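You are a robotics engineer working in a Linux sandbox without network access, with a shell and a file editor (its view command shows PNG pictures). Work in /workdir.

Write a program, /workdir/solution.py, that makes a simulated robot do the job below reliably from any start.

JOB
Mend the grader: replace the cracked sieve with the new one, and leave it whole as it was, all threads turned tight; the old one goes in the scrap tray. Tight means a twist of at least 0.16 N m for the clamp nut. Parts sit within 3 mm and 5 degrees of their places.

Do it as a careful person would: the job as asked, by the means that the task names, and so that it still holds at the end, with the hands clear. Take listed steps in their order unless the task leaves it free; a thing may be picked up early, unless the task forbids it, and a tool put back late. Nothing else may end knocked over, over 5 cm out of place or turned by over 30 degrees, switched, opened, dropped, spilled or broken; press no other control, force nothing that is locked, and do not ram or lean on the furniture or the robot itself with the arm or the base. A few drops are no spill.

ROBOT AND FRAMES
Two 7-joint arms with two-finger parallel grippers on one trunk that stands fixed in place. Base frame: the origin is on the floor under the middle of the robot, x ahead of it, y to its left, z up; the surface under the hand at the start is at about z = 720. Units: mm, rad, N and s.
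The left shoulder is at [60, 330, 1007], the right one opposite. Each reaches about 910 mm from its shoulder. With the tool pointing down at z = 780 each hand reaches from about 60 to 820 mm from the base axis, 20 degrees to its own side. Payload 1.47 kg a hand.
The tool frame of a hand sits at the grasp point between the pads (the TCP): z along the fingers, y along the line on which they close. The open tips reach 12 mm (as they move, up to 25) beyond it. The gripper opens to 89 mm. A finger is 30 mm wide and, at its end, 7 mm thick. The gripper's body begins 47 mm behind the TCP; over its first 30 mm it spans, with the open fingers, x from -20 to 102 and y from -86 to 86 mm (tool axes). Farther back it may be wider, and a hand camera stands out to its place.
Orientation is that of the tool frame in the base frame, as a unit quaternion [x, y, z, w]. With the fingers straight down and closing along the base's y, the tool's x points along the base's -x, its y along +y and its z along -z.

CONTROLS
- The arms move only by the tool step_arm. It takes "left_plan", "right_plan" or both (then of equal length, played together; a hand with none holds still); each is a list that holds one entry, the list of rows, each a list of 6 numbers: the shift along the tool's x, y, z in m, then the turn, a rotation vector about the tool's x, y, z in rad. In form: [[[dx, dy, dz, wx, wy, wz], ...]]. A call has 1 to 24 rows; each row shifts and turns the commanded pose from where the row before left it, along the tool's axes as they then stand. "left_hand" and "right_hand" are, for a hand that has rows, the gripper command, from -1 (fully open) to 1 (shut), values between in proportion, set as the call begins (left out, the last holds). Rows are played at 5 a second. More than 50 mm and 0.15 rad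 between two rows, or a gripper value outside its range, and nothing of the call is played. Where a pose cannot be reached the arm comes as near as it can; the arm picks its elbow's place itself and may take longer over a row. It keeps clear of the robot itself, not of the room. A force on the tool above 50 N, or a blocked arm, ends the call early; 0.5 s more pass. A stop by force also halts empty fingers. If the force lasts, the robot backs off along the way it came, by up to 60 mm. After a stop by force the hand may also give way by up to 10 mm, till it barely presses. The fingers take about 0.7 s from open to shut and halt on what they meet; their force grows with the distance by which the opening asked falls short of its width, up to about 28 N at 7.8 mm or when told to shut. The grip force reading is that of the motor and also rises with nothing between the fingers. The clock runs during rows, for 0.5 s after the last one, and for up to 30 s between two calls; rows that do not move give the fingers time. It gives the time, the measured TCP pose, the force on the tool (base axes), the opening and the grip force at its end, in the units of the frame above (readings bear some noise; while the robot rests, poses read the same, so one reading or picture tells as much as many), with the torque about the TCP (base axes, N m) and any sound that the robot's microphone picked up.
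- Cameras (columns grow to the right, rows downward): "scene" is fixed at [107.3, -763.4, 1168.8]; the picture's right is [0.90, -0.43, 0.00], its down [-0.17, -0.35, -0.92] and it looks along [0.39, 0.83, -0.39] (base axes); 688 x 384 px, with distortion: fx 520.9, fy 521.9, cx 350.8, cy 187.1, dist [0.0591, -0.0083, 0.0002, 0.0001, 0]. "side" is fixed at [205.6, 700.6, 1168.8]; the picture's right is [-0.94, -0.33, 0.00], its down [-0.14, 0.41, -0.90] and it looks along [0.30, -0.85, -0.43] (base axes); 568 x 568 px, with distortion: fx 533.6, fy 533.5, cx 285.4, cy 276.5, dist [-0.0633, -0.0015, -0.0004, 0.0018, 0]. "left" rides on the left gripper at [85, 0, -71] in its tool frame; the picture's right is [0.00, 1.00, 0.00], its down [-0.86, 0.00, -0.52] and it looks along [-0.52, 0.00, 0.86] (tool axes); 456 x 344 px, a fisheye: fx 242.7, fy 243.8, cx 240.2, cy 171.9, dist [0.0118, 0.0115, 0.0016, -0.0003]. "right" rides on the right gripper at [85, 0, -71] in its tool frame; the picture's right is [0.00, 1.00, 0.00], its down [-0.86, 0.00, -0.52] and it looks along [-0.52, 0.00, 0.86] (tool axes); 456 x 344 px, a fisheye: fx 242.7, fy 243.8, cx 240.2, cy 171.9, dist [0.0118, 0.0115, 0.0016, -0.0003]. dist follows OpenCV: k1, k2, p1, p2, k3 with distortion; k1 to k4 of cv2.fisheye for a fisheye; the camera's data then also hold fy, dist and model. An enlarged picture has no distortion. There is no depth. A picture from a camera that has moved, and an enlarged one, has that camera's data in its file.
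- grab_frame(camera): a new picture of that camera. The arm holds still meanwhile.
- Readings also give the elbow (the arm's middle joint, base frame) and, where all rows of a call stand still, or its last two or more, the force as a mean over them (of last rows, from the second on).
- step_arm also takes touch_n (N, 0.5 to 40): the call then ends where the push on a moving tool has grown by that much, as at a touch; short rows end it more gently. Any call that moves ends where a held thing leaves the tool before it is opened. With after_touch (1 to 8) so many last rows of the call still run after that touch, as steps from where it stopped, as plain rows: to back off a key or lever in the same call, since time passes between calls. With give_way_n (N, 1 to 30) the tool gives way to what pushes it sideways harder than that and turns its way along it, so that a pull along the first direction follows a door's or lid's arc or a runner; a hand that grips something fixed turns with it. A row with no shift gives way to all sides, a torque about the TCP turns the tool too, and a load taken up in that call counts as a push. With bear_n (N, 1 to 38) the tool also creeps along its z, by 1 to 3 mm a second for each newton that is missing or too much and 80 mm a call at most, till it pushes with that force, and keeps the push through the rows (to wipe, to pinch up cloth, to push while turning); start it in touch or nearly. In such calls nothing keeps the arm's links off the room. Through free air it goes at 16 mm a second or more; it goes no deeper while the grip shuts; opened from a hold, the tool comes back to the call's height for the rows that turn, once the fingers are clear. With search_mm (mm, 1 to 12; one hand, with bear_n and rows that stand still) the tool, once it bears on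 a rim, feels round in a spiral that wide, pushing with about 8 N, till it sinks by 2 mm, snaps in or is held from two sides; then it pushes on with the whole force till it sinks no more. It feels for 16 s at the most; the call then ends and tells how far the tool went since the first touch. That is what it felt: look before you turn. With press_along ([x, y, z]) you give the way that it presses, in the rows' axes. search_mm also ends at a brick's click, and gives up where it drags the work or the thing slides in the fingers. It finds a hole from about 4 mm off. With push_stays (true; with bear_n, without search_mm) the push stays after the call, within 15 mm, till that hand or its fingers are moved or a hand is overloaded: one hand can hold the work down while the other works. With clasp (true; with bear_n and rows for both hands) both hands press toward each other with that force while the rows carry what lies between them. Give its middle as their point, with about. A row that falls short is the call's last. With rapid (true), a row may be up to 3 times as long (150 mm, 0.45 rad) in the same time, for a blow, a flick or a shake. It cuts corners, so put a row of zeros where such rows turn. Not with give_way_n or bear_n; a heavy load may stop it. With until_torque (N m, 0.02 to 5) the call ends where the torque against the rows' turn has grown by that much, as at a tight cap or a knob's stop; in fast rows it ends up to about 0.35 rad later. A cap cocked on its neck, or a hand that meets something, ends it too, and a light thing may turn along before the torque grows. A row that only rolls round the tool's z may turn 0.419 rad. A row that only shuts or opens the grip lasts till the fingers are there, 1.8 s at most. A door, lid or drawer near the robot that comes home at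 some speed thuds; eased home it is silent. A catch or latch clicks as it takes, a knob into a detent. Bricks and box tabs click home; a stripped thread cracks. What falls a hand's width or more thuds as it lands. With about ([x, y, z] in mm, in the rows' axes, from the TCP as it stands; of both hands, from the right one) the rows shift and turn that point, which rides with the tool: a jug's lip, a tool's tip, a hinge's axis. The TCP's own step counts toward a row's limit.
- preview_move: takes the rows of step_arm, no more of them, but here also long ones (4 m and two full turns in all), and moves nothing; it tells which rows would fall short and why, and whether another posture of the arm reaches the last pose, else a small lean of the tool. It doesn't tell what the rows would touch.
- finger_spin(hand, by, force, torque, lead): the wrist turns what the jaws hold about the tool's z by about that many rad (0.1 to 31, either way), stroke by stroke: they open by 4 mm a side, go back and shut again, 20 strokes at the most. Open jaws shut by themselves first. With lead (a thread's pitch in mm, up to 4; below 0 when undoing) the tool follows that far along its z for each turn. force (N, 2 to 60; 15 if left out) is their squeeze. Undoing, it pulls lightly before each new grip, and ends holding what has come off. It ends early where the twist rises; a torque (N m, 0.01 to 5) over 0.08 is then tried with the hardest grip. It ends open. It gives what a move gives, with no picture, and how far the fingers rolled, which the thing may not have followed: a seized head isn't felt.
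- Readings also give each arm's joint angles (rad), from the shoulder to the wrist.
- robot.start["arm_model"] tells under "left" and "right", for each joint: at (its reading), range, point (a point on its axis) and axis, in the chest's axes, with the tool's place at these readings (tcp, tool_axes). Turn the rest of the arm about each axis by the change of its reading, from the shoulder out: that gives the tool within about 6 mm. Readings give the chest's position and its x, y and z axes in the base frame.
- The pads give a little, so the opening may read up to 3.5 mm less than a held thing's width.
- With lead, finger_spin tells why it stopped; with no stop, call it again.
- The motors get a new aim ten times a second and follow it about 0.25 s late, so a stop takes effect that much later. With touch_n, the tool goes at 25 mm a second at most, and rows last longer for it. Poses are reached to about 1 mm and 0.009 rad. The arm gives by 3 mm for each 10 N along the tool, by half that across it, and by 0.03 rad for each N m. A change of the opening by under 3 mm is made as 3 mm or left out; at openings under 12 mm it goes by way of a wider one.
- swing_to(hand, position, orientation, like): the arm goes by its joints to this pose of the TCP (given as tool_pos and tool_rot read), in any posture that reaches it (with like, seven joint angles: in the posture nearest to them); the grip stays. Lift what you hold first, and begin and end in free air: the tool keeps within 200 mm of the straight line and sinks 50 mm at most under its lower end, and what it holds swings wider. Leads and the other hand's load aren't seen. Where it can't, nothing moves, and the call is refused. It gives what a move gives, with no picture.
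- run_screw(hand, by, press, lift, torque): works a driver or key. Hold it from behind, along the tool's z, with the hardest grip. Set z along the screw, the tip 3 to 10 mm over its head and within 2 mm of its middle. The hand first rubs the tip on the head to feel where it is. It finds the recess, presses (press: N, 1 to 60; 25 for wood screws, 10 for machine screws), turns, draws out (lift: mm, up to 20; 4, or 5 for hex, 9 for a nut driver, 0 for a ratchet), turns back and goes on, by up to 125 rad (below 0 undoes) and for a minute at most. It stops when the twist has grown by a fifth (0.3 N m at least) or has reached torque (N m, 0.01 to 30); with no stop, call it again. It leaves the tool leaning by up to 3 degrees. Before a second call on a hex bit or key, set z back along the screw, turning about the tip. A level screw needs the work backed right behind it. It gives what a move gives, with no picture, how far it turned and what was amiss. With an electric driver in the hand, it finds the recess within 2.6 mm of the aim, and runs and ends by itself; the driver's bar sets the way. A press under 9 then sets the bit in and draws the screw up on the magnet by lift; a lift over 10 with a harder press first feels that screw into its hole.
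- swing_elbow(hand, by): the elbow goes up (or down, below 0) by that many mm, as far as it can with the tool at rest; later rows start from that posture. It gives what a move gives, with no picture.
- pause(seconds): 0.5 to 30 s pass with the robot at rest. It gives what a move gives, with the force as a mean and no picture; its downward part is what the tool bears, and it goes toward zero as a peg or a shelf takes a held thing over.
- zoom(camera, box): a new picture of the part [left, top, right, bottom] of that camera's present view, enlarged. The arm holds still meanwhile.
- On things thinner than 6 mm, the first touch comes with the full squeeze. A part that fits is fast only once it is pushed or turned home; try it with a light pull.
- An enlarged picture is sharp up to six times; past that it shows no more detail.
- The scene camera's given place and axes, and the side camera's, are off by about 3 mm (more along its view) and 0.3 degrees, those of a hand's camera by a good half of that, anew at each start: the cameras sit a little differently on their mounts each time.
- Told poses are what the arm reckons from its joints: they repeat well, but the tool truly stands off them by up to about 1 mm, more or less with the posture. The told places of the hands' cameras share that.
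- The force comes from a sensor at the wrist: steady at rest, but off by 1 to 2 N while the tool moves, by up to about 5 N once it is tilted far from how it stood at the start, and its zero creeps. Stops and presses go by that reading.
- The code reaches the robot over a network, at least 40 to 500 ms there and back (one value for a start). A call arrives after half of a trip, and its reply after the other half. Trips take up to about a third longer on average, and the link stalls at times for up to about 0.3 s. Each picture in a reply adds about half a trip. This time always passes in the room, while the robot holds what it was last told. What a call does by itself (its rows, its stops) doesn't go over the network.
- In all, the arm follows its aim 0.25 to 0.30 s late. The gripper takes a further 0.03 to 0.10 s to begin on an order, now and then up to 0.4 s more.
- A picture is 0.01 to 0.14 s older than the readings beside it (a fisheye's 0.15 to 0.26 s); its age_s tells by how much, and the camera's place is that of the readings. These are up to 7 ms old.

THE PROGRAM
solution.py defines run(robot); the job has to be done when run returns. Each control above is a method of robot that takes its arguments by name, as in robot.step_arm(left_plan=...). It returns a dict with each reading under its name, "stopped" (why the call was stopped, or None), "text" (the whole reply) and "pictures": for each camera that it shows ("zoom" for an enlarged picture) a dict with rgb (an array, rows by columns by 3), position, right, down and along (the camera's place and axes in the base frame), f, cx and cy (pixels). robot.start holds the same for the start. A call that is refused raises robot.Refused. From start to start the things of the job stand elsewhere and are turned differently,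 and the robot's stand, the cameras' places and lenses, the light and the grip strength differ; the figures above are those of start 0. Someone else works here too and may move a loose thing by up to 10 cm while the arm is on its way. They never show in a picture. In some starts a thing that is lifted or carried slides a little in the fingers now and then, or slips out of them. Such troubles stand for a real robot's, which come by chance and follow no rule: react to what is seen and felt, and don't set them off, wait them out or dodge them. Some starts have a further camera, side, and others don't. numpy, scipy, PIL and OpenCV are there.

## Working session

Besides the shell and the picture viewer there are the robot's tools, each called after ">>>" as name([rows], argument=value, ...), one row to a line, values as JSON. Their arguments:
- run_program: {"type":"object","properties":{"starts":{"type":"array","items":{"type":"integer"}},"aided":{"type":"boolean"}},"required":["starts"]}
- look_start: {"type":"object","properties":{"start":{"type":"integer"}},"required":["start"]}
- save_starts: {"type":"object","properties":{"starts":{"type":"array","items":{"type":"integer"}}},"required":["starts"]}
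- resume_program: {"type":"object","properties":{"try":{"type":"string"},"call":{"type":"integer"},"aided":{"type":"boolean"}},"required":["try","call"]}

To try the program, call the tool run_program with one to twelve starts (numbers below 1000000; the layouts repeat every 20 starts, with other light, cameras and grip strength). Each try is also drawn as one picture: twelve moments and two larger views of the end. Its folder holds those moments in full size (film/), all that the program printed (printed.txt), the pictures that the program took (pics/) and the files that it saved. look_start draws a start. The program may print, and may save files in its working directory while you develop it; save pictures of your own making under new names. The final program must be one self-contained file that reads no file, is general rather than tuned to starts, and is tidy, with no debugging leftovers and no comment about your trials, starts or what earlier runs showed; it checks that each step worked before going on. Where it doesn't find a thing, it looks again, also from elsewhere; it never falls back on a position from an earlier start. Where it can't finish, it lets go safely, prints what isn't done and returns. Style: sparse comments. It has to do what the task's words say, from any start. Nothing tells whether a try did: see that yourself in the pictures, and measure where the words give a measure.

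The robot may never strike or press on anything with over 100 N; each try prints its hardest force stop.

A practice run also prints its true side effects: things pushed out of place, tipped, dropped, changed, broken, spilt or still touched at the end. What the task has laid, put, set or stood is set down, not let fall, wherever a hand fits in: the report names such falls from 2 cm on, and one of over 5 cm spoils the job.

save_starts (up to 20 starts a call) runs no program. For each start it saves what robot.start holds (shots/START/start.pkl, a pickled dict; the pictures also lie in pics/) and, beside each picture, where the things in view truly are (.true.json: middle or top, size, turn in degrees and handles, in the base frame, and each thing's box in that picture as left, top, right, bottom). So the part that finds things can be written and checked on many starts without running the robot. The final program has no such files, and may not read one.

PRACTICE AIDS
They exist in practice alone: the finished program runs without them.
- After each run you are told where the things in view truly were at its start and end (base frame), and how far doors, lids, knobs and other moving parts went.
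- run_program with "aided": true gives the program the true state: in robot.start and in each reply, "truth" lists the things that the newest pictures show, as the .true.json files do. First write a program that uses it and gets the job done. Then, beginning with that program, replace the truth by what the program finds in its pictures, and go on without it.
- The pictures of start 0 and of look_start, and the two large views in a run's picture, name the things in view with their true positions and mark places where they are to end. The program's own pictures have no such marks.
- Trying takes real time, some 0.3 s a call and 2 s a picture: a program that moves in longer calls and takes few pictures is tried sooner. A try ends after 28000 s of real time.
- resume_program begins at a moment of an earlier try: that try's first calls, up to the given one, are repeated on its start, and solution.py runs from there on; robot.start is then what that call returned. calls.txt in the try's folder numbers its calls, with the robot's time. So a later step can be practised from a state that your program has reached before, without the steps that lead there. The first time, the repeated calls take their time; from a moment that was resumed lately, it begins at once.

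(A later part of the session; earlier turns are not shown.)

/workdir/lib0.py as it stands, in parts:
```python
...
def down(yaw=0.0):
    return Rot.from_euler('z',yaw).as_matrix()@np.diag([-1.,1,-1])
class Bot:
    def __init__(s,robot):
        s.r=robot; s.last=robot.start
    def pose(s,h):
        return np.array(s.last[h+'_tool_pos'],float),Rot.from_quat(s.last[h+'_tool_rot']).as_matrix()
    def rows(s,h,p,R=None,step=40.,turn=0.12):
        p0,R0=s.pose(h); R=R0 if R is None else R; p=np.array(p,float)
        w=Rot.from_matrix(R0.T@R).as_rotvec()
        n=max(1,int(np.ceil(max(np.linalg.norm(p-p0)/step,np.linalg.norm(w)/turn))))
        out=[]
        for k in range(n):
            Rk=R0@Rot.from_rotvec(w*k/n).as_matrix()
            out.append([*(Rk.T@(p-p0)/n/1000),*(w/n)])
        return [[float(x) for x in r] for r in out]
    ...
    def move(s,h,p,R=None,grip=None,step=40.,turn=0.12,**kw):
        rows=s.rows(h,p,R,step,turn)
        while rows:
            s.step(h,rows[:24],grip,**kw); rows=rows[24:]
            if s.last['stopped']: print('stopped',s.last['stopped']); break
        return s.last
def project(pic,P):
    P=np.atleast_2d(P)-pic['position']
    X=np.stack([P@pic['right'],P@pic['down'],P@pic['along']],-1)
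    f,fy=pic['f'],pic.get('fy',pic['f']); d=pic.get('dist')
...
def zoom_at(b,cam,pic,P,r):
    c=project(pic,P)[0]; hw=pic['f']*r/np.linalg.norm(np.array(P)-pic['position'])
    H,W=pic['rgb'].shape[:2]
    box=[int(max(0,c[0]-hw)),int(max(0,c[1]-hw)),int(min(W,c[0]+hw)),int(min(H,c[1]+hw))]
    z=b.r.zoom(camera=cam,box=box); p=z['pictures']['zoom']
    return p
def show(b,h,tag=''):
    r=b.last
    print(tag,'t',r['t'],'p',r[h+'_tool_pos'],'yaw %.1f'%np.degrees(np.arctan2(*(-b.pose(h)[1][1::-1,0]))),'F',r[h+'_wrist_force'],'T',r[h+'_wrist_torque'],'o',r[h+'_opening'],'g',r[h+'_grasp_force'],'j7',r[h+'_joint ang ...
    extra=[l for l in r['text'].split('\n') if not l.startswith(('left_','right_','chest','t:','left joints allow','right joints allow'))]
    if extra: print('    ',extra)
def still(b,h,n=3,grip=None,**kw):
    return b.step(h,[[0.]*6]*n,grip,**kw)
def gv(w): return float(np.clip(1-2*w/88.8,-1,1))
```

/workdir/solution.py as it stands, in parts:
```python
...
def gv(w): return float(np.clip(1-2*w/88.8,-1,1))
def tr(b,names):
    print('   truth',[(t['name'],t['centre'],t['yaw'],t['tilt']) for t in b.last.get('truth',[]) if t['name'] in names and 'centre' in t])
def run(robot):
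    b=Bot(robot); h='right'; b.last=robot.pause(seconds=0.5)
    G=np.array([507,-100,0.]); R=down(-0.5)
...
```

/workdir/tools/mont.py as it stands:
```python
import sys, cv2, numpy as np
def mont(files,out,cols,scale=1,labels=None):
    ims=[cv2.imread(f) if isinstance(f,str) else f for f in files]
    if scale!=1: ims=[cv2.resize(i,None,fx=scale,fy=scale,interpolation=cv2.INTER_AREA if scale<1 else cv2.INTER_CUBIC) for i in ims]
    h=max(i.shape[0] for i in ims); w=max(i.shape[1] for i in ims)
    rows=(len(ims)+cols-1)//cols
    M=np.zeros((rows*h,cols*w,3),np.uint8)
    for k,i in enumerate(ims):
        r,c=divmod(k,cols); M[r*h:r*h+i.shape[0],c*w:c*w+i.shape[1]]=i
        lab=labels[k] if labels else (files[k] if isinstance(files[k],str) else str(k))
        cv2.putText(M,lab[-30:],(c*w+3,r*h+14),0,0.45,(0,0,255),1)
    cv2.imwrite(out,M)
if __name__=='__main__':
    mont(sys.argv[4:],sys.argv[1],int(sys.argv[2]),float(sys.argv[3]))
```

View /workdir/view/a.png

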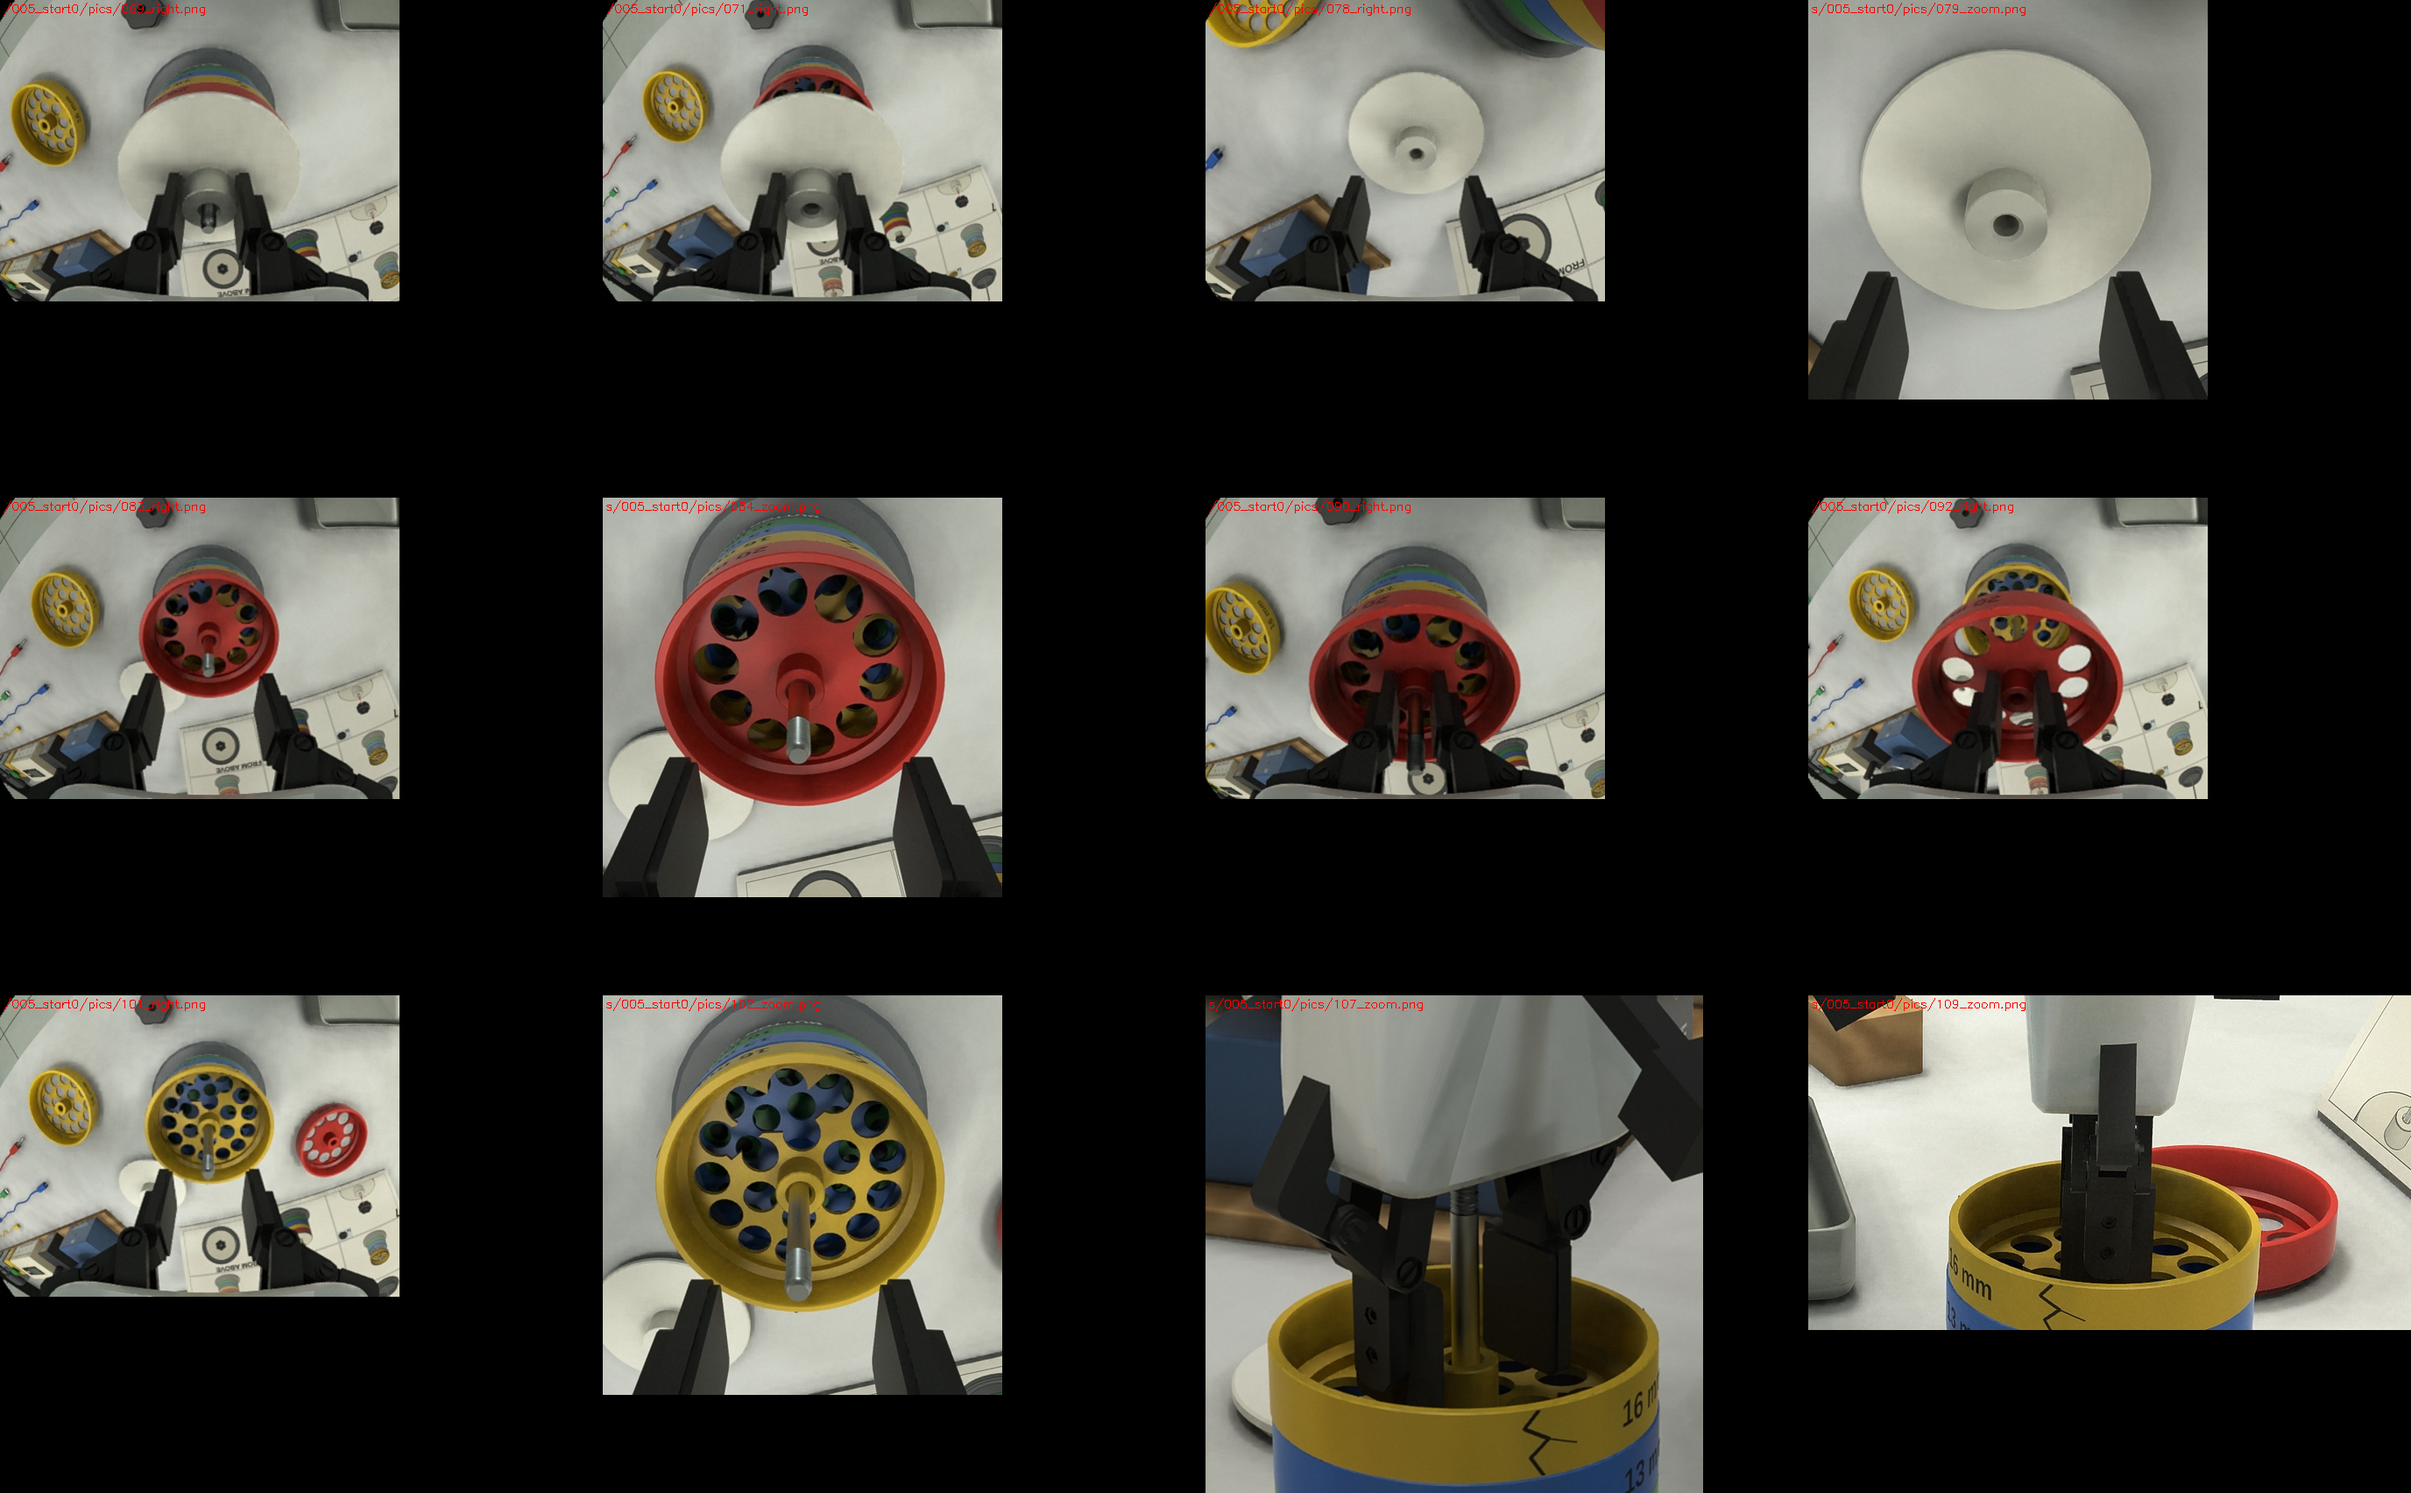

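```bash
cd /workdir; tail -1 runs/005_start0/calls.txt
python3 - <<'E'
s=open('lib0.py').read()
s=s.replace('''        s.r=robot; s.last=robot.start
''','''        s.r=robot; s.last=robot.start; s.cmd={}
    def sync(s,h): s.cmd[h]=s.pose(h)
''')
s=s.replace("p0,R0=s.pose(h); R=R0","p0,R0=s.cmd.get(h) or s.pose(h); R=R0")
s=s.replace('''        rows=s.rows(h,p,R,step,turn)
''','''        rows=s.rows(h,p,R,step,turn); R=(s.cmd.get(h) or s.pose(h))[1] if R is None else R
''')
s=s.replace('''            if s.last['stopped']: print('stopped',s.last['stopped']); break
''','''            if s.last['stopped']:
                s.cmd[h]=(np.array([p[0],p[1],s.pose(h)[0][2]]),R); return s.last
        m,Rm=s.pose(h); p=np.array(p,float)
        s.cmd[h]=(p+0.4*(m-p),R@Rot.from_rotvec(0.4*Rot.from_matrix(R.T@Rm).as_rotvec()).as_matrix())
''')
s=s.replace("'stop',r['stopped'])","'stop',str(r['stopped'])[:24])").replace("print('    ',extra)","print('    ',[e for e in extra if 'changed by as much' not in e])")
s+='''
def tr(b,names):
    print('   truth',[(t['name'],t['centre'],t['yaw'],t['tilt']) for t in b.last.get('truth',[]) if t['name'] in names and 'centre' in t])
'''
open('lib0.py','w').write(s)
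E
cat lib0.py > solution.py; cat >> solution.py <<'E'
def run(robot):
    b=Bot(robot); h='right'; b.last=robot.pause(seconds=0.5)
    G=np.array([507,-100,0.]); R=down(-0.5); N=np.array([407,-279,0.])
    b.move(h,G+[0,0,827],R); still(b,h,4,1); show(b,h,'cracked')
    b.move(h,G+[0,0,925],R); show(b,h); robot.grab_frame(camera=h)
    b.move('left',[400,350,1000],down(0.5))
    T=np.array([424,149,0.])
    b.move(h,T+[0,0,925],R); b.move(h,T+[0,0,780],R); b.move(h,T+[0,0,750],R,touch_n=2); show(b,h,'tray')
    still(b,h,3,gv(40)); b.move(h,T+[0,0,925],R)
    A=np.array([400,-380,0.]); A=np.array([520,-360,0.])
    b.move(h,A+[0,0,925],R); b.move(h,A+[0,0,755],R)
    for w in (89,60,40,30,20,5):
        b.move(h,A+[0,0,752],R,grip=gv(w)); still(b,h,3)
        b.move(h,A+[0,0,725],R,touch_n=2,step=2); show(b,h,w)
    b.move(h,A+[0,0,790],R); b.move(h,N+[0,0,790],R); b.move(h,N+[0,0,750],R,touch_n=2,step=2); show(b,h,'hub')
    b.move(h,N+[0,0,790],R); b.move(h,N+[0,0,775],R,grip=gv(30)); b.move(h,N+[0,0,740],R,touch_n=2,step=2); show(b,h,'floor')
    b.move(h,N+[0,0,790],R,grip=-1)
    for yaw in (-0.3,-1.3,-2.3,-3.44):
        Ry=down(yaw); b.move(h,N+[0,0,827]-40*Ry[:,0],Ry); still(b,h,2)
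        p=robot.grab_frame(camera=h)['pictures'][h]; zoom_at(b,h,p,N+[0,0,740],70)
    b.move(h,N+[0,0,827],R,grip=gv(40)); b.move(h,N+[0,0,759],R); still(b,h,4,1); show(b,h,'new')
    b.move(h,N+[0,0,925],R); b.move(h,G+[0,0,925],R); robot.grab_frame(camera=h)
    b.move(h,G+[1.5,0,912],R); show(b,h)
    b.move(h,G+[1.5,0,890],R,touch_n=3,step=3); show(b,h,'ins')
    b.move(h,G+[1.5,0,822],R,touch_n=4); show(b,h,'ins')
    b.last=robot.grab_frame(camera=h); tr(b,['new sieve','grader base'])
E
```

```text
94 316.3 s zoom
```

>>> resume_program(try="runs/005_start0", call=94, aided=true)

```text
start 0: the program ran to its end; ended at 422 s after 65 calls; force stops 0; side effects: grader yellow is still touched; picture: runs/006_start0/film.png
truly, at the start (base frame, mm): green sieve middle [507.0, -100.0, 759.0], turned -90.0 degrees; blue sieve middle [507.0, -100.0, 780.0], turned -90.0 degrees; new sieve middle [407.0, -279.0, 733.0], turned 169.0 degrees; red sieve middle [507.0, -100.0, 822.0], turned -90.0 degrees; grader lid middle [507.0, -100.0, 844.0], turned -90.0 degrees; clamp nut middle [507.0, -100.0, 869.0], turned -90.0 degrees; cracked sieve middle [507.0, -100.0, 801.0], turned -90.0 degrees; scrap tray top [424.0, 149.0, 724.0], turned -106.0 degrees; scrap tray middle [424.0, 149.0, 737.0], turned -106.0 degrees; spindle middle [597.0, 325.0, 765.0], turned -90.0 degrees; grader base middle [507.0, -100.0, 795.0], turned -90.0 degrees; thumb nut middle [447.0, 330.0, 728.0], turned -90.0 degrees; red plug middle [394.0, -446.0, 726.0], turned 0.0 degrees; blue plug middle [488.0, -474.0, 726.0], turned 0.0 degrees; die block middle [597.0, 365.0, 738.0], turned -90.0 degrees; thumb nut middle [447.0, 410.0, 728.0], turned -90.0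 degrees
truly, at the end (base frame, mm): green sieve middle [507.0, -100.0, 759.0], turned -90.0 degrees; blue sieve middle [507.0, -99.0, 780.0], turned -90.0 degrees; new sieve middle [509.0, -100.0, 883.0], turned 173.0 degrees; red sieve middle [639.0, 31.0, 733.0], turned -94.0 degrees; grader lid middle [589.0, -249.0, 734.0], turned -90.0 degrees; clamp nut middle [382.0, -99.0, 730.0], turned 91.0 degrees; cracked sieve middle [424.0, 150.0, 737.0], turned -96.0 degrees; scrap tray top [424.0, 149.0, 724.0], turned -106.0 degrees; grader base middle [507.0, -100.0, 795.0], turned -90.0 degrees; thumb nut middle [447.0, 330.0, 728.0], turned -90.0 degrees; thumb nut middle [447.0, 410.0, 728.0], turned -90.0 degrees; spindle middle [597.0, 325.0, 765.0], turned -90.0 degrees; cup die middle [597.0, 410.0, 756.0], turned -90.0 degrees; scrap tray middle [424.0, 149.0, 737.0], turned -106.0 degrees; die block middle [597.0, 365.0, 738.0], turned -90.0 degrees; leaflet middle [830.0, -81.0, 853.0], turned -100.0 degrees
cracked t 320.9 p [507.9, -100.3, 826.8] yaw -28.7 F [0.2, -0.1, -0.3] T [0.01, 0.04, 0.0] o 19.2 g 27.9 j7 -2.016 stop None
 t 322.4 p [506.4, -100.6, 925.3] yaw -28.7 F [0.1, -0.1, -1.3] T [0.05, 0.03, 0.01] o 19.2 g 27.7 j7 -2.096 stop None
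tray t 330.8 p [424.0, 148.9, 762.8] yaw -28.7 F [0.0, 0.0, -0.9] T [0.0, 0.0, 0.01] o 18.4 g 27.7 j7 -1.443 stop stopped in row 1 (right 
     []
89 t 345.9 p [520.9, -360.0, 732.9] yaw -28.6 F [0.2, -0.3, 0.1] T [0.03, 0.01, 0.02] o 88.3 g 0.4 j7 -2.587 stop stopped in row 12 (right
     []
60 t 351.4 p [520.7, -359.7, 741.4] yaw -28.6 F [-0.1, -0.1, 0.0] T [0.02, -0.01, 0.0] o 60.5 g 0.1 j7 -2.59 stop stopped in row 8 (right 
     []
40 t 356.4 p [520.7, -359.8, 744.4] yaw -28.6 F [0.2, -0.2, 0.2] T [0.04, 0.02, 0.0] o 40.3 g 0.0 j7 -2.592 stop stopped in row 6 (right 
     []
30 t 360.8 p [520.8, -359.7, 745.0] yaw -28.6 F [0.3, 0.1, 0.3] T [0.0, 0.03, 0.0] o 30.4 g 0.1 j7 -2.592 stop stopped in row 6 (right 
     []
20 t 365.8 p [520.9, -360.0, 745.6] yaw -28.6 F [0.1, -0.1, 0.0] T [0.03, 0.0, 0.0] o 20.3 g 0.0 j7 -2.592 stop stopped in row 6 (right 
     []
5 t 370.9 p [520.6, -359.9, 745.1] yaw -28.6 F [0.1, -0.4, 0.0] T [0.07, -0.02, 0.0] o 4.8 g 0.0 j7 -2.59 stop stopped in row 6 (right 
     []
hub t 377.5 p [407.8, -278.8, 764.5] yaw -28.6 F [-0.1, -0.1, -0.3] T [0.03, -0.02, 0.01] o 0.0 g 6.0 j7 -2.452 stop stopped in row 15 (right
     []
floor t 383.6 p [408.0, -278.9, 747.9] yaw -28.6 F [-0.1, -0.1, -0.2] T [0.04, -0.03, 0.0] o 30.1 g 0.3 j7 -2.407 stop stopped in row 16 (right
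     []
new t 413.2 p [406.8, -278.7, 758.6] yaw -28.4 F [-0.2, -0.3, 0.0] T [0.09, 0.01, 0.01] o 18.9 g 28.1 j7 -2.471 stop None
 t 418.8 p [508.5, -100.2, 911.8] yaw -28.5 F [0.1, -0.3, -1.2] T [0.05, 0.01, 0.0] o 18.9 g 27.9 j7 -2.093 stop None
ins t 420.2 p [508.4, -99.6, 908.2] yaw -28.5 F [-0.5, -0.3, -0.5] T [0.05, -0.01, 0.0] o 18.9 g 28.2 j7 -2.089 stop stopped in row 3 (right 
     []
ins t 421.4 p [508.4, -99.6, 907.7] yaw -28.5 F [-0.1, 0.0, -0.9] T [0.0, -0.02, 0.0] o 18.4 g 28.1 j7 -2.089 stop stopped in row 1 (right 
     []
   truth [('new sieve', [509.0, -100.0, 883.0], 173.0, 3), ('grader base', [507.0, -100.0, 795.0], -90.0, 0)]
```

```bash
cd /workdir; tail -1 runs/006_start0/calls.txt
cat lib0.py > solution.py; cat >> solution.py <<'E'
def run(robot):
    b=Bot(robot); h='right'; b.last=robot.pause(seconds=0.5)
    G=np.array([507,-100,0.]); R=down(-0.5); N=np.array([407,-279,0.])
    def st(tag):
        show(b,h,tag); b.last=robot.grab_frame(camera=h); tr(b,['new sieve','grader base'])
    b.move(h,G+[0,0,915],R); st('up')
    b.move(h,N+[0,0,915],R); b.move(h,N+[0,0,770],R); b.move(h,N+[0,0,750],R,touch_n=3); still(b,h,3,gv(35)); b.move(h,N+[0,0,751],R); still(b,h,4,1); st('regrip')
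    b.move(h,N+[0,0,910],R); b.move(h,G+[0,0,910],R); st('over')
    for d in ([0,0],[1,0],[-1,0],[0,1],[0,-1],[1.7,0],[-1.7,0],[0,1.7],[0,-1.7]):
        b.move(h,G+[*d,905],R); still(b,h,1)
        b.move(h,G+[*d,893],R,touch_n=4,step=3); show(b,h,d)
        b.move(h,G+[*d,905],R)
    st('after')
    for d in ([2.5,0],[-1,2.5]):
        b.move(h,G+[*d,905],R); b.move(h,G+[*d,893],R,touch_n=2,step=2); show(b,h,d)
        still(b,h,3,bear_n=5,search_mm=4); b.sync(h); st('search')
        p,_=b.pose(h); b.move(h,[p[0],p[1],905],R); 
    b.move(h,G+[0,0,893],R,touch_n=4,step=3); b.move(h,G+[0,0,826],R,touch_n=4); st('down')
    still(b,h,4,gv(30)); st('released')
    b.move(h,G+[0,0,930],R)
E
```

```text
159 421.7 s grab_frame
```

>>> resume_program(try="runs/006_start0", call=159, aided=true)

```text
start 0: the program crashed; ended at 496 s after 54 calls; force stops 0; side effects: grader yellow is still touched; picture: runs/007_start0/film.png
truly, at the start (base frame, mm): green sieve middle [507.0, -100.0, 759.0], turned -90.0 degrees; blue sieve middle [507.0, -100.0, 780.0], turned -90.0 degrees; new sieve middle [407.0, -279.0, 733.0], turned 169.0 degrees; red sieve middle [507.0, -100.0, 822.0], turned -90.0 degrees; grader lid middle [507.0, -100.0, 844.0], turned -90.0 degrees; clamp nut middle [507.0, -100.0, 869.0], turned -90.0 degrees; cracked sieve middle [507.0, -100.0, 801.0], turned -90.0 degrees; scrap tray top [424.0, 149.0, 724.0], turned -106.0 degrees; scrap tray middle [424.0, 149.0, 737.0], turned -106.0 degrees; spindle middle [597.0, 325.0, 765.0], turned -90.0 degrees; grader base middle [507.0, -100.0, 795.0], turned -90.0 degrees; thumb nut middle [447.0, 330.0, 728.0], turned -90.0 degrees; red plug middle [394.0, -446.0,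 726.0], turned 0.0 degrees; blue plug middle [488.0, -474.0, 726.0], turned 0.0 degrees; die block middle [597.0, 365.0, 738.0], turned -90.0 degrees; thumb nut middle [447.0, 410.0, 728.0], turned -90.0 degrees
truly, at the end (base frame, mm): green sieve middle [507.0, -100.0, 759.0], turned -90.0 degrees; blue sieve middle [507.0, -99.0, 780.0], turned -90.0 degrees; new sieve middle [507.0, -100.0, 808.0], turned 173.0 degrees; red sieve middle [639.0, 31.0, 733.0], turned -94.0 degrees; grader lid middle [589.0, -249.0, 734.0], turned -90.0 degrees; clamp nut middle [382.0, -99.0, 730.0], turned 91.0 degrees; cracked sieve middle [424.0, 150.0, 737.0], turned -96.0 degrees; scrap tray top [424.0, 149.0, 724.0], turned -106.0 degrees; grader base middle [507.0, -100.0, 795.0], turned -90.0 degrees; thumb nut middle [447.0, 330.0, 728.0], turned -90.0 degrees; scrap tray middle [424.0, 149.0, 737.0], turned -106.0 degrees; thumb nut middle [447.0, 410.0, 728.0], turned -90.0 degrees; spindle middle [597.0, 325.0, 765.0], turned -90.0 degrees; leaflet middle [830.0, -81.0, 853.0], turned -100.0 degrees; cup die middle [597.0, 410.0, 756.0], turned -90.0 degrees; die block middle [597.0, 365.0, 738.0], turned -90.0 degrees
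.05, 0.0] o 18.4 g 28.2 j7 -2.093 stop stopped in row 5 (right 
     []
[1, 0] t 447.6 p [507.9, -99.5, 901.1] yaw -28.6 F [-0.5, -0.2, -0.4] T [0.03, 0.03, 0.0] o 18.4 g 27.7 j7 -2.093 stop stopped in row 4 (right 
     []
[-1, 0] t 452.7 p [505.7, -100.3, 893.0] yaw -28.6 F [-0.2, 0.3, -0.6] T [-0.01, 0.0, 0.01] o 18.4 g 27.8 j7 -2.089 stop None
[0, 1] t 457.4 p [506.2, -99.0, 899.7] yaw -28.6 F [-0.3, 0.0, -0.1] T [0.0, 0.03, 0.0] o 18.4 g 28.1 j7 -2.091 stop stopped in row 4 (right 
     []
[0, -1] t 462.1 p [507.2, -100.4, 900.5] yaw -28.6 F [-0.3, 0.0, 0.1] T [0.02, 0.04, 0.0] o 18.4 g 27.1 j7 -2.094 stop stopped in row 4 (right 
     []
[1.7, 0] t 466.8 p [509.8, -99.8, 901.8] yaw -28.6 F [0.4, 0.0, -0.1] T [-0.01, 0.02, 0.0] o 18.4 g 27.7 j7 -2.094 stop stopped in row 4 (right 
     []
[-1.7, 0] t 471.8 p [505.2, -99.7, 893.1] yaw -28.6 F [0.0, -0.1, -0.5] T [0.02, 0.0, 0.0] o 18.4 g 28.1 j7 -2.089 stop None
[0, 1.7] t 476.7 p [507.0, -98.4, 900.4] yaw -29.1 F [-0.7, -0.6, -0.3] T [0.07, 0.01, -0.01] o 18.4 g 27.6 j7 -2.082 stop stopped in row 5 (right 
     []
[0, -1.7] t 481.6 p [506.6, -101.3, 900.5] yaw -28.6 F [-0.5, 0.8, -0.5] T [0.03, 0.04, -0.01] o 18.4 g 28.2 j7 -2.1 stop stopped in row 4 (right 
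     []
after t 482.6 p [506.9, -101.6, 905.0] yaw -28.6 F [-0.1, 0.0, -1.0] T [0.02, -0.01, -0.01] o 18.4 g 28.5 j7 -2.101 stop None
   truth [('new sieve', [509.0, -102.0, 887.0], 173.0, 0), ('grader base', [507.0, -100.0, 795.0], -90.0, 0)]
[2.5, 0] t 485.6 p [509.6, -99.9, 901.9] yaw -28.6 F [-0.1, -0.2, -0.1] T [0.03, -0.01, -0.01] o 18.4 g 27.9 j7 -2.096 stop stopped in row 4 (right 
     []
search t 495.4 p [506.1, -99.0, 825.9] yaw -28.6 F [0.3, -0.2, -0.7] T [0.05, 0.04, 0.0] o 18.4 g 28.2 j7 -2.039 stop None
     ['the right tool went since the first touch: [-3.7, 0.6, -75.8]']
   truth [('new sieve', [507.0, -100.0, 808.0], 173.0, 1), ('grader base', [507.0, -100.0, 795.0], -90.0, 0)]
Traceback (most recent call last):
  File "solution.py", line 79, in run
    p,_=b.pose(h); b.move(h,[p[0],p[1],905],R);
        ~~~~~~^^^
  File "solution.py", line 10, in pose
    return np.array(s.last[h+'_tool_pos'],float),Rot.from_quat(s.last[h+'_tool_rot']).as_matrix()
                    ~~~~~~^^^^^^^^^^^^^^^
KeyError: 'right_tool_pos'
```

```bash
cd /workdir; tail -1 runs/007_start0/calls.txt
cat lib0.py > solution.py; cat >> solution.py <<'E'
def run(robot):
    b=Bot(robot); h='right'; b.last=robot.pause(seconds=0.5)
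    G=np.array([507,-100,0.]); R=down(-0.5); N=np.array([407,-279,0.])
    def st(tag,n):
        show(b,h,tag); r=robot.grab_frame(camera=h)
        print('   truth',[(t['name'],t['centre'],t['yaw'],t['tilt']) for t in r.get('truth',[]) if t['name'] in (n,'grader base') and 'centre' in t])
    still(b,h,4,gv(30)); st('released','new sieve')
    p,_=b.pose(h); b.move(h,[p[0],p[1],910],R)
    for n,A,zg,w in (('red sieve',[639,31,0],751,20),('grader lid',[589,-249,0],756,30),('clamp nut',[382,-99,0],746,40)):
        A=np.array(A,float)
        b.move(h,A+[0,0,910],R,grip=gv(w+20))
        for yaw in (-0.3,-2.0):
            Ry=down(yaw); b.move(h,A+[0,0,910 if yaw<-1 else 827]-40*Ry[:,0],Ry,grip=-1); still(b,h,2)
            p=robot.grab_frame(camera=h)['pictures'][h]; zoom_at(b,h,p,A+[0,0,740],70 if w<40 else 35)
            b.move(h,b.cmd[h][0]*[1,1,0]+[0,0,910])
        b.move(h,A+[0,0,910],R,grip=gv(w+20)); b.move(h,A+[0,0,zg],R); still(b,h,4,1); show(b,h,n)
        b.move(h,A+[0,0,910],R); b.move(h,G+[0,0,910],R); st('over',n)
        b.move(h,G+[0,0,zg+140],R,touch_n=2,step=2); show(b,h,'touch')
        still(b,h,3,bear_n=5,search_mm=4); b.sync(h); st('search',n)
        if w<40:
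            still(b,h,4,gv(w+12)); st('released',n)
            p,_=b.pose(h); b.move(h,[p[0],p[1],910],R)
E
```

```text
213 495.7 s grab_frame
```

>>> resume_program(try="runs/007_start0", call=213, aided=true)

```text
start 0: the program ran to its end; ended at 632 s after 70 calls; force stops 0; side effects: grader knob is still touched; picture: runs/008_start0/film.png
truly, at the start (base frame, mm): green sieve middle [507.0, -100.0, 759.0], turned -90.0 degrees; blue sieve middle [507.0, -100.0, 780.0], turned -90.0 degrees; new sieve middle [407.0, -279.0, 733.0], turned 169.0 degrees; red sieve middle [507.0, -100.0, 822.0], turned -90.0 degrees; grader lid middle [507.0, -100.0, 844.0], turned -90.0 degrees; clamp nut middle [507.0, -100.0, 869.0], turned -90.0 degrees; cracked sieve middle [507.0, -100.0, 801.0], turned -90.0 degrees; scrap tray top [424.0, 149.0, 724.0], turned -106.0 degrees; scrap tray middle [424.0, 149.0, 737.0], turned -106.0 degrees; spindle middle [597.0, 325.0, 765.0], turned -90.0 degrees; grader base middle [507.0, -100.0, 795.0], turned -90.0 degrees; thumb nut middle [447.0, 330.0, 728.0], turned -90.0 degrees; red plug middle [394.0, -446.0, 726.0], turned 0.0 degrees; blue plug middle [488.0, -474.0, 726.0], turned 0.0 degrees; die block middle [597.0, 365.0, 738.0], turned -90.0 degrees; thumb nut middle [447.0, 410.0, 728.0], turned -90.0 degrees
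truly, at the end (base frame, mm): green sieve middle [549.0, -96.0, 759.0], turned -94.0 degrees; blue sieve middle [548.0, -97.0, 780.0], turned -94.0 degrees; new sieve middle [548.0, -97.0, 801.0], turned 177.0 degrees; red sieve middle [527.0, -101.0, 862.0], turned -89.0 degrees; grader lid middle [507.0, -103.0, 869.0], turned -84.0 degrees; clamp nut middle [488.0, -97.0, 893.0], turned 92.0 degrees; cracked sieve middle [424.0, 150.0, 737.0], turned -96.0 degrees; scrap tray top [424.0, 149.0, 724.0], turned -106.0 degrees; grader base middle [549.0, -97.0, 795.0], turned -94.0 degrees; thumb nut middle [447.0, 330.0, 728.0], turned -90.0 degrees; thumb nut middle [447.0, 410.0, 728.0], turned -90.0 degrees; spindle middle [597.0, 325.0, 765.0], turned -90.0 degrees; scrap tray middle [424.0, 149.0, 737.0], turned -106.0 degrees; cup die middle [597.0, 410.0, 756.0], turned -90.0 degrees; die block middle [597.0, 365.0, 738.0], turned -90.0 degrees; leaflet middle [830.0, -81.0, 853.0], turned -100.0 degrees
.1 F [1.0, -1.8, 2.9] T [0.02, 0.02, 0.0] o 18.4 g 28.6 j7 -2.089 stop None
     ['the right tool went since the first touch: [-0.6, 1.1, -1.0]']
   truth [('red sieve', [522.0, -106.0, 883.0], -99.0, 4), ('grader base', [507.0, -100.0, 795.0], -90.0, 0)]
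released t 552.3 p [507.0, -97.5, 899.5] yaw -28.6 F [0.2, -0.3, -0.3] T [0.05, 0.01, 0.0] o 32.0 g 0.1 j7 -2.119 stop None
   truth [('red sieve', [522.0, -105.0, 883.0], -96.0, 3), ('grader base', [507.0, -100.0, 795.0], -90.0, 0)]
grader lid t 574.4 p [588.5, -248.7, 755.1] yaw -28.5 F [0.2, -0.3, -0.2] T [0.12, -0.02, -0.02] o 29.6 g 28.0 j7 -2.435 stop None
over t 578.1 p [515.1, -104.8, 924.7] yaw -29.2 F [5.4, -10.2, 19.0] T [0.31, 0.16, 0.0] o 29.6 g 27.8 j7 -2.143 stop None
   truth [('grader lid', [516.0, -105.0, 904.0], -92.0, 1), ('grader base', [500.0, -82.0, 806.0], -90.0, 12)]
touch t 579.8 p [515.3, -103.8, 928.9] yaw -29.1 F [-0.1, -2.6, 6.2] T [-0.05, 0.16, 0.02] o 29.6 g 27.6 j7 -2.14 stop stopped in row 3 (right 
     []
search t 596.8 p [518.6, -102.8, 929.0] yaw -31.6 F [0.5, 0.2, 3.0] T [0.13, 0.11, -0.01] o 29.6 g 28.1 j7 -2.105 stop None
     ['the right tool went since the first touch: [3.2, 1.3, 0.1]']
   truth [('grader lid', [520.0, -103.0, 908.0], -95.0, 1), ('grader base', [506.0, -98.0, 795.0], -89.0, 0)]
released t 599.1 p [519.0, -103.7, 928.0] yaw -31.6 F [0.5, -0.5, 2.0] T [0.06, 0.13, 0.0] o 41.6 g 0.2 j7 -2.107 stop None
   truth [('grader lid', [521.0, -104.0, 907.0], -95.0, 3), ('grader base', [506.0, -98.0, 795.0], -89.0, 0)]
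clamp nut t 622.2 p [382.0, -99.0, 745.8] yaw -28.4 F [0.0, -0.5, 0.1] T [0.09, 0.01, -0.01] o 40.0 g 27.8 j7 -1.899 stop None
over t 625.7 p [504.3, -97.3, 915.5] yaw -28.1 F [-11.9, -0.2, 11.5] T [0.06, 0.2, 0.0] o 40.0 g 27.9 j7 -2.133 stop None
   truth [('clamp nut', [504.0, -97.0, 901.0], 92.0, 3), ('grader base', [556.0, -97.0, 799.0], -94.0, 5)]
touch t 627.4 p [502.9, -97.0, 914.9] yaw -28.4 F [-5.5, -0.2, 1.0] T [0.06, 0.18, 0.0] o 40.0 g 27.5 j7 -2.131 stop stopped in row 2 (right 
     []
search t 631.3 p [488.5, -97.2, 907.1] yaw -28.4 F [-1.3, -0.7, 1.2] T [0.12, 0.07, 0.0] o 40.0 g 27.6 j7 -2.121 stop stopped in row 3 (right 
     ['the right tool went since the first touch: [-14.8, -0.7, -7.9]', 'stopped in row 3 (right hand): it sank and bears again, or is held from two sides; the commanded pose is now the measured one']
   truth [('clamp nut', [488.0, -97.0, 893.0], 92.0, 3), ('grader base', [549.0, -97.0, 795.0], -94.0, 0)]
```

```bash
cd /workdir; cut -c1-170 runs/008_start0/printed.txt | head -16
```

```text
released t 498.9 p [505.8, -99.3, 825.8] yaw -28.6 F [0.2, -0.3, -0.1] T [0.06, 0.04, 0.0] o 30.1 g 0.1 j7 -2.039 stop None
   truth [('new sieve', [507.0, -100.0, 801.0], 174.0, 0), ('grader base', [507.0, -100.0, 795.0], -90.0, 0)]
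red sieve t 523.8 p [639.0, 30.7, 751.1] yaw -28.6 F [-0.3, 0.1, -0.2] T [0.01, 0.0, -0.01] o 18.4 g 28.2 j7 -1.986 stop None
over t 528.9 p [507.2, -99.0, 910.6] yaw -28.6 F [0.3, -0.2, -0.6] T [0.07, 0.03, -0.02] o 18.4 g 27.9 j7 -2.129 stop None
   truth [('red sieve', [522.0, -106.0, 893.0], -97.0, 0), ('grader base', [507.0, -100.0, 795.0], -90.0, 0)]
touch t 531.4 p [507.7, -98.6, 901.0] yaw -28.6 F [0.1, -0.3, 0.2] T [0.08, 0.01, 0.0] o 18.4 g 28.5 j7 -2.126 stop stopped in row 7 (right 
     []
search t 548.9 p [507.4, -97.6, 900.5] yaw -30.1 F [1.0, -1.8, 2.9] T [0.02, 0.02, 0.0] o 18.4 g 28.6 j7 -2.089 stop None
     ['the right tool went since the first touch: [-0.6, 1.1, -1.0]']
   truth [('red sieve', [522.0, -106.0, 883.0], -99.0, 4), ('grader base', [507.0, -100.0, 795.0], -90.0, 0)]
released t 552.3 p [507.0, -97.5, 899.5] yaw -28.6 F [0.2, -0.3, -0.3] T [0.05, 0.01, 0.0] o 32.0 g 0.1 j7 -2.119 stop None
   truth [('red sieve', [522.0, -105.0, 883.0], -96.0, 3), ('grader base', [507.0, -100.0, 795.0], -90.0, 0)]
grader lid t 574.4 p [588.5, -248.7, 755.1] yaw -28.5 F [0.2, -0.3, -0.2] T [0.12, -0.02, -0.02] o 29.6 g 28.0 j7 -2.435 stop None
over t 578.1 p [515.1, -104.8, 924.7] yaw -29.2 F [5.4, -10.2, 19.0] T [0.31, 0.16, 0.0] o 29.6 g 27.8 j7 -2.143 stop None
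   truth [('grader lid', [516.0, -105.0, 904.0], -92.0, 1), ('grader base', [500.0, -82.0, 806.0], -90.0, 12)]
touch t 579.8 p [515.3, -103.8, 928.9] yaw -29.1 F [-0.1, -2.6, 6.2] T [-0.05, 0.16, 0.02] o 29.6 g 27.6 j7 -2.14 stop stopped in row 3 (right 
```

```bash
cd /workdir; ls runs/008_start0/pics/*.png | xargs -n1 basename | tr '\n' ' '; python3 tools/mont.py view/a.png 4 0.8 $(ls runs/008_start0/pics/*.png | head -9 | tail -8); grep -n "" runs/008_start0/calls.txt | sed -n '213,232p' | cut -d: -f2 | tr '\n' ';'
```

```text
241_right.png 244_right.png 249_right.png 250_zoom.png 254_right.png 255_zoom.png 263_right.png 266_right.png 269_right.png 274_right.png 275_zoom.png 279_right.png 280_zoom.png 287_right.png 291_right.png 293_right.png 298_right.png 299_zoom.png 303_right.png 304_zoom.png 311_right.png 315_right.png 213 495.7 s grab_frame;214 497.1 s pause;215 498.9 s step_arm;216 499.2 s grab_frame;217 500.8 s step_arm;218 502.6 s step_arm;219 504.9 s step_arm;220 506.9 s step_arm;221 507.3 s grab_frame;222 507.7 s zoom;223 509.5 s step_arm;224 513.3 s step_arm;225 514.6 s step_arm;226 514.8 s grab_frame;227 515.3 s zoom;228 516.5 s step_arm;229 519.9 s step_arm;230 521.7 s step_arm;231 523.8 s step_arm;232 526.2 s step_arm;
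```

View /workdir/view/a.png

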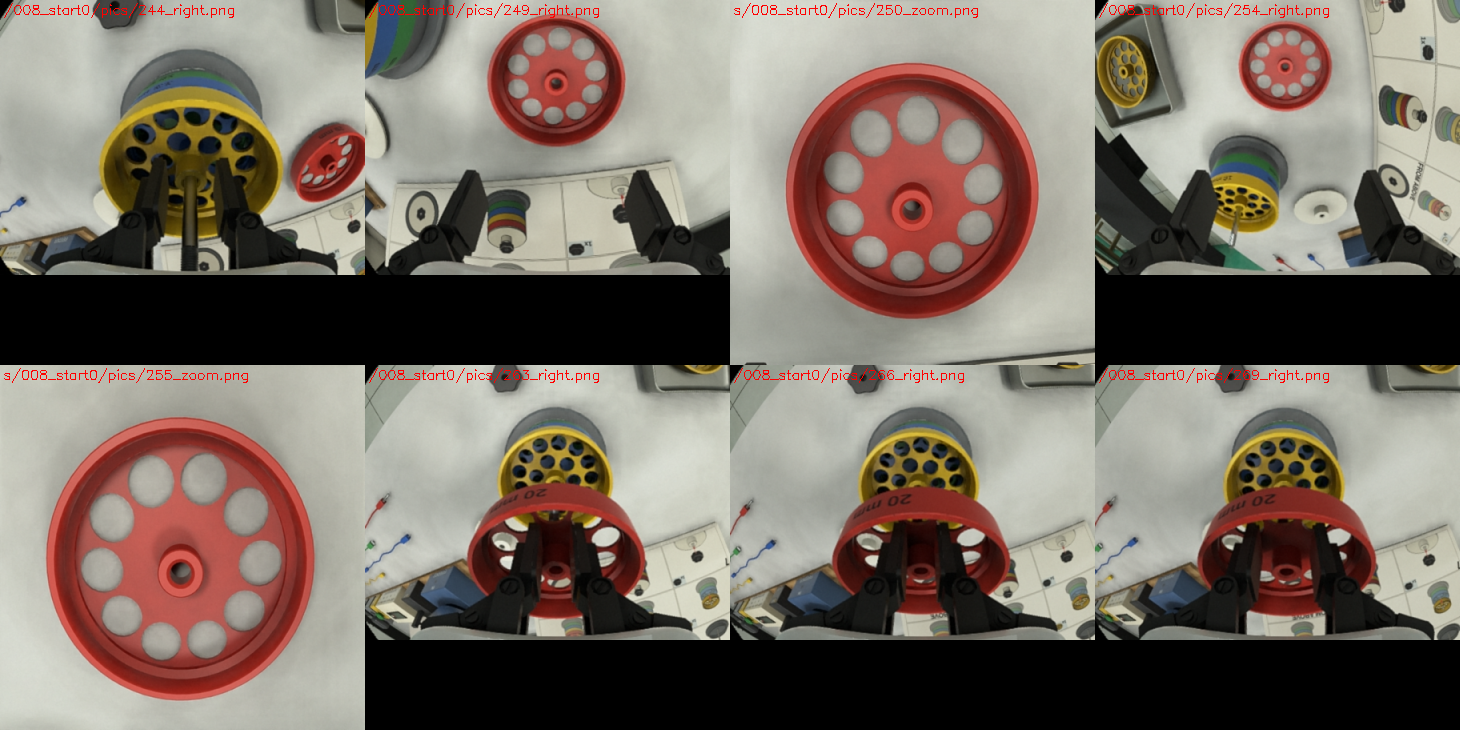

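```bash
cd /workdir; cat >> lib0.py <<'E'
def st(b,h,tag,n):
    show(b,h,tag); r=b.r.grab_frame(camera=h)
    print('   truth',[(t['name'],t['centre'],t['yaw'],t['tilt']) for t in r.get('truth',[]) if t['name'] in (n,'grader base') and 'centre' in t])
E
cat lib0.py > solution.py; cat >> solution.py <<'E'
def run(robot):
    b=Bot(robot); h='right'
    G=np.array([507,-100,0.]); R=down(-0.5); A=np.array([639,31,0.]); n='red sieve'
    st(b,h,'gripped',n)
    b.move(h,A+[0,0,910],R); st(b,h,'up',n)
    b.move(h,G+[0,0,910],R); st(b,h,'over',n)
E
```

```text
(no output)
```

>>> resume_program(try="runs/008_start0", call=231, aided=true)

```text
start 0: the program ran to its end; ended at 529 s after 5 calls; force stops 0; side effects: grader red is still touched; picture: runs/009_start0/film.png
truly, at the start (base frame, mm): green sieve middle [507.0, -100.0, 759.0], turned -90.0 degrees; blue sieve middle [507.0, -100.0, 780.0], turned -90.0 degrees; new sieve middle [407.0, -279.0, 733.0], turned 169.0 degrees; red sieve middle [507.0, -100.0, 822.0], turned -90.0 degrees; grader lid middle [507.0, -100.0, 844.0], turned -90.0 degrees; clamp nut middle [507.0, -100.0, 869.0], turned -90.0 degrees; cracked sieve middle [507.0, -100.0, 801.0], turned -90.0 degrees; scrap tray top [424.0, 149.0, 724.0], turned -106.0 degrees; scrap tray middle [424.0, 149.0, 737.0], turned -106.0 degrees; spindle middle [597.0, 325.0, 765.0], turned -90.0 degrees; grader base middle [507.0, -100.0, 795.0], turned -90.0 degrees; thumb nut middle [447.0, 330.0, 728.0], turned -90.0 degrees; red plug middle [394.0, -446.0, 726.0], turned 0.0 degrees; blue plug middle [488.0, -474.0, 726.0], turned 0.0 degrees; die block middle [597.0, 365.0, 738.0], turned -90.0 degrees; thumb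 nut middle [447.0, 410.0, 728.0], turned -90.0 degrees
truly, at the end (base frame, mm): green sieve middle [507.0, -100.0, 759.0], turned -90.0 degrees; blue sieve middle [507.0, -99.0, 780.0], turned -90.0 degrees; new sieve middle [507.0, -100.0, 801.0], turned 174.0 degrees; red sieve middle [521.0, -108.0, 892.0], turned -97.0 degrees; grader lid middle [589.0, -249.0, 734.0], turned -90.0 degrees; clamp nut middle [382.0, -99.0, 730.0], turned 91.0 degrees; cracked sieve middle [424.0, 150.0, 737.0], turned -96.0 degrees; scrap tray top [424.0, 149.0, 724.0], turned -106.0 degrees; grader base middle [507.0, -100.0, 795.0], turned -90.0 degrees; thumb nut middle [447.0, 330.0, 728.0], turned -90.0 degrees; thumb nut middle [447.0, 410.0, 728.0], turned -90.0 degrees; spindle middle [597.0, 325.0, 765.0], turned -90.0 degrees; cup die middle [597.0, 410.0, 756.0], turned -90.0 degrees; scrap tray middle [424.0, 149.0, 737.0], turned -106.0 degrees; die block middle [597.0, 365.0, 738.0], turned -90.0 degrees; leaflet middle [830.0, -81.0, 853.0], turned -100.0 degrees
gripped t 523.8 p [639.2, 30.9, 751.1] yaw -28.6 F [-0.3, 0.1, -0.2] T [0.01, 0.0, -0.01] o 18.4 g 28.1 j7 -1.986 stop None
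   truth [('red sieve', [654.0, 23.0, 734.0], -97.0, 0), ('grader base', [507.0, -100.0, 795.0], -90.0, 0)]
up t 526.0 p [638.4, 31.2, 910.2] yaw -28.6 F [0.4, -0.4, -0.2] T [0.08, 0.07, 0.0] o 18.4 g 28.3 j7 -2.018 stop None
   truth [('red sieve', [653.0, 23.0, 892.0], -97.0, 0), ('grader base', [507.0, -100.0, 795.0], -90.0, 0)]
over t 528.4 p [506.4, -100.0, 909.6] yaw -28.6 F [0.2, -0.2, -1.0] T [0.05, 0.05, 0.0] o 18.4 g 27.9 j7 -2.129 stop None
   truth [('red sieve', [521.0, -107.0, 892.0], -97.0, 0), ('grader base', [507.0, -100.0, 795.0], -90.0, 0)]
```

```bash
cd /workdir; cat lib0.py > solution.py; cat >> solution.py <<'E'
def run(robot):
    b=Bot(robot); h='right'
    G=np.array([507,-100,0.]); R=down(-0.5); A=np.array([639,31,0.]); n='red sieve'
    st(b,h,'before',n)
    for g in (1,gv(19),gv(16),gv(12),1):
        still(b,h,4,g); st(b,h,'shut %.2f'%g,n)
        still(b,h,4,gv(40)); 
        r=robot.grab_frame(camera=h); c=[t for t in r['truth'] if t['name']==n][0]['centre']; print('   open',c)
        b.move(h,[c[0],c[1],751],R)
E
```

```text
(no output)
```

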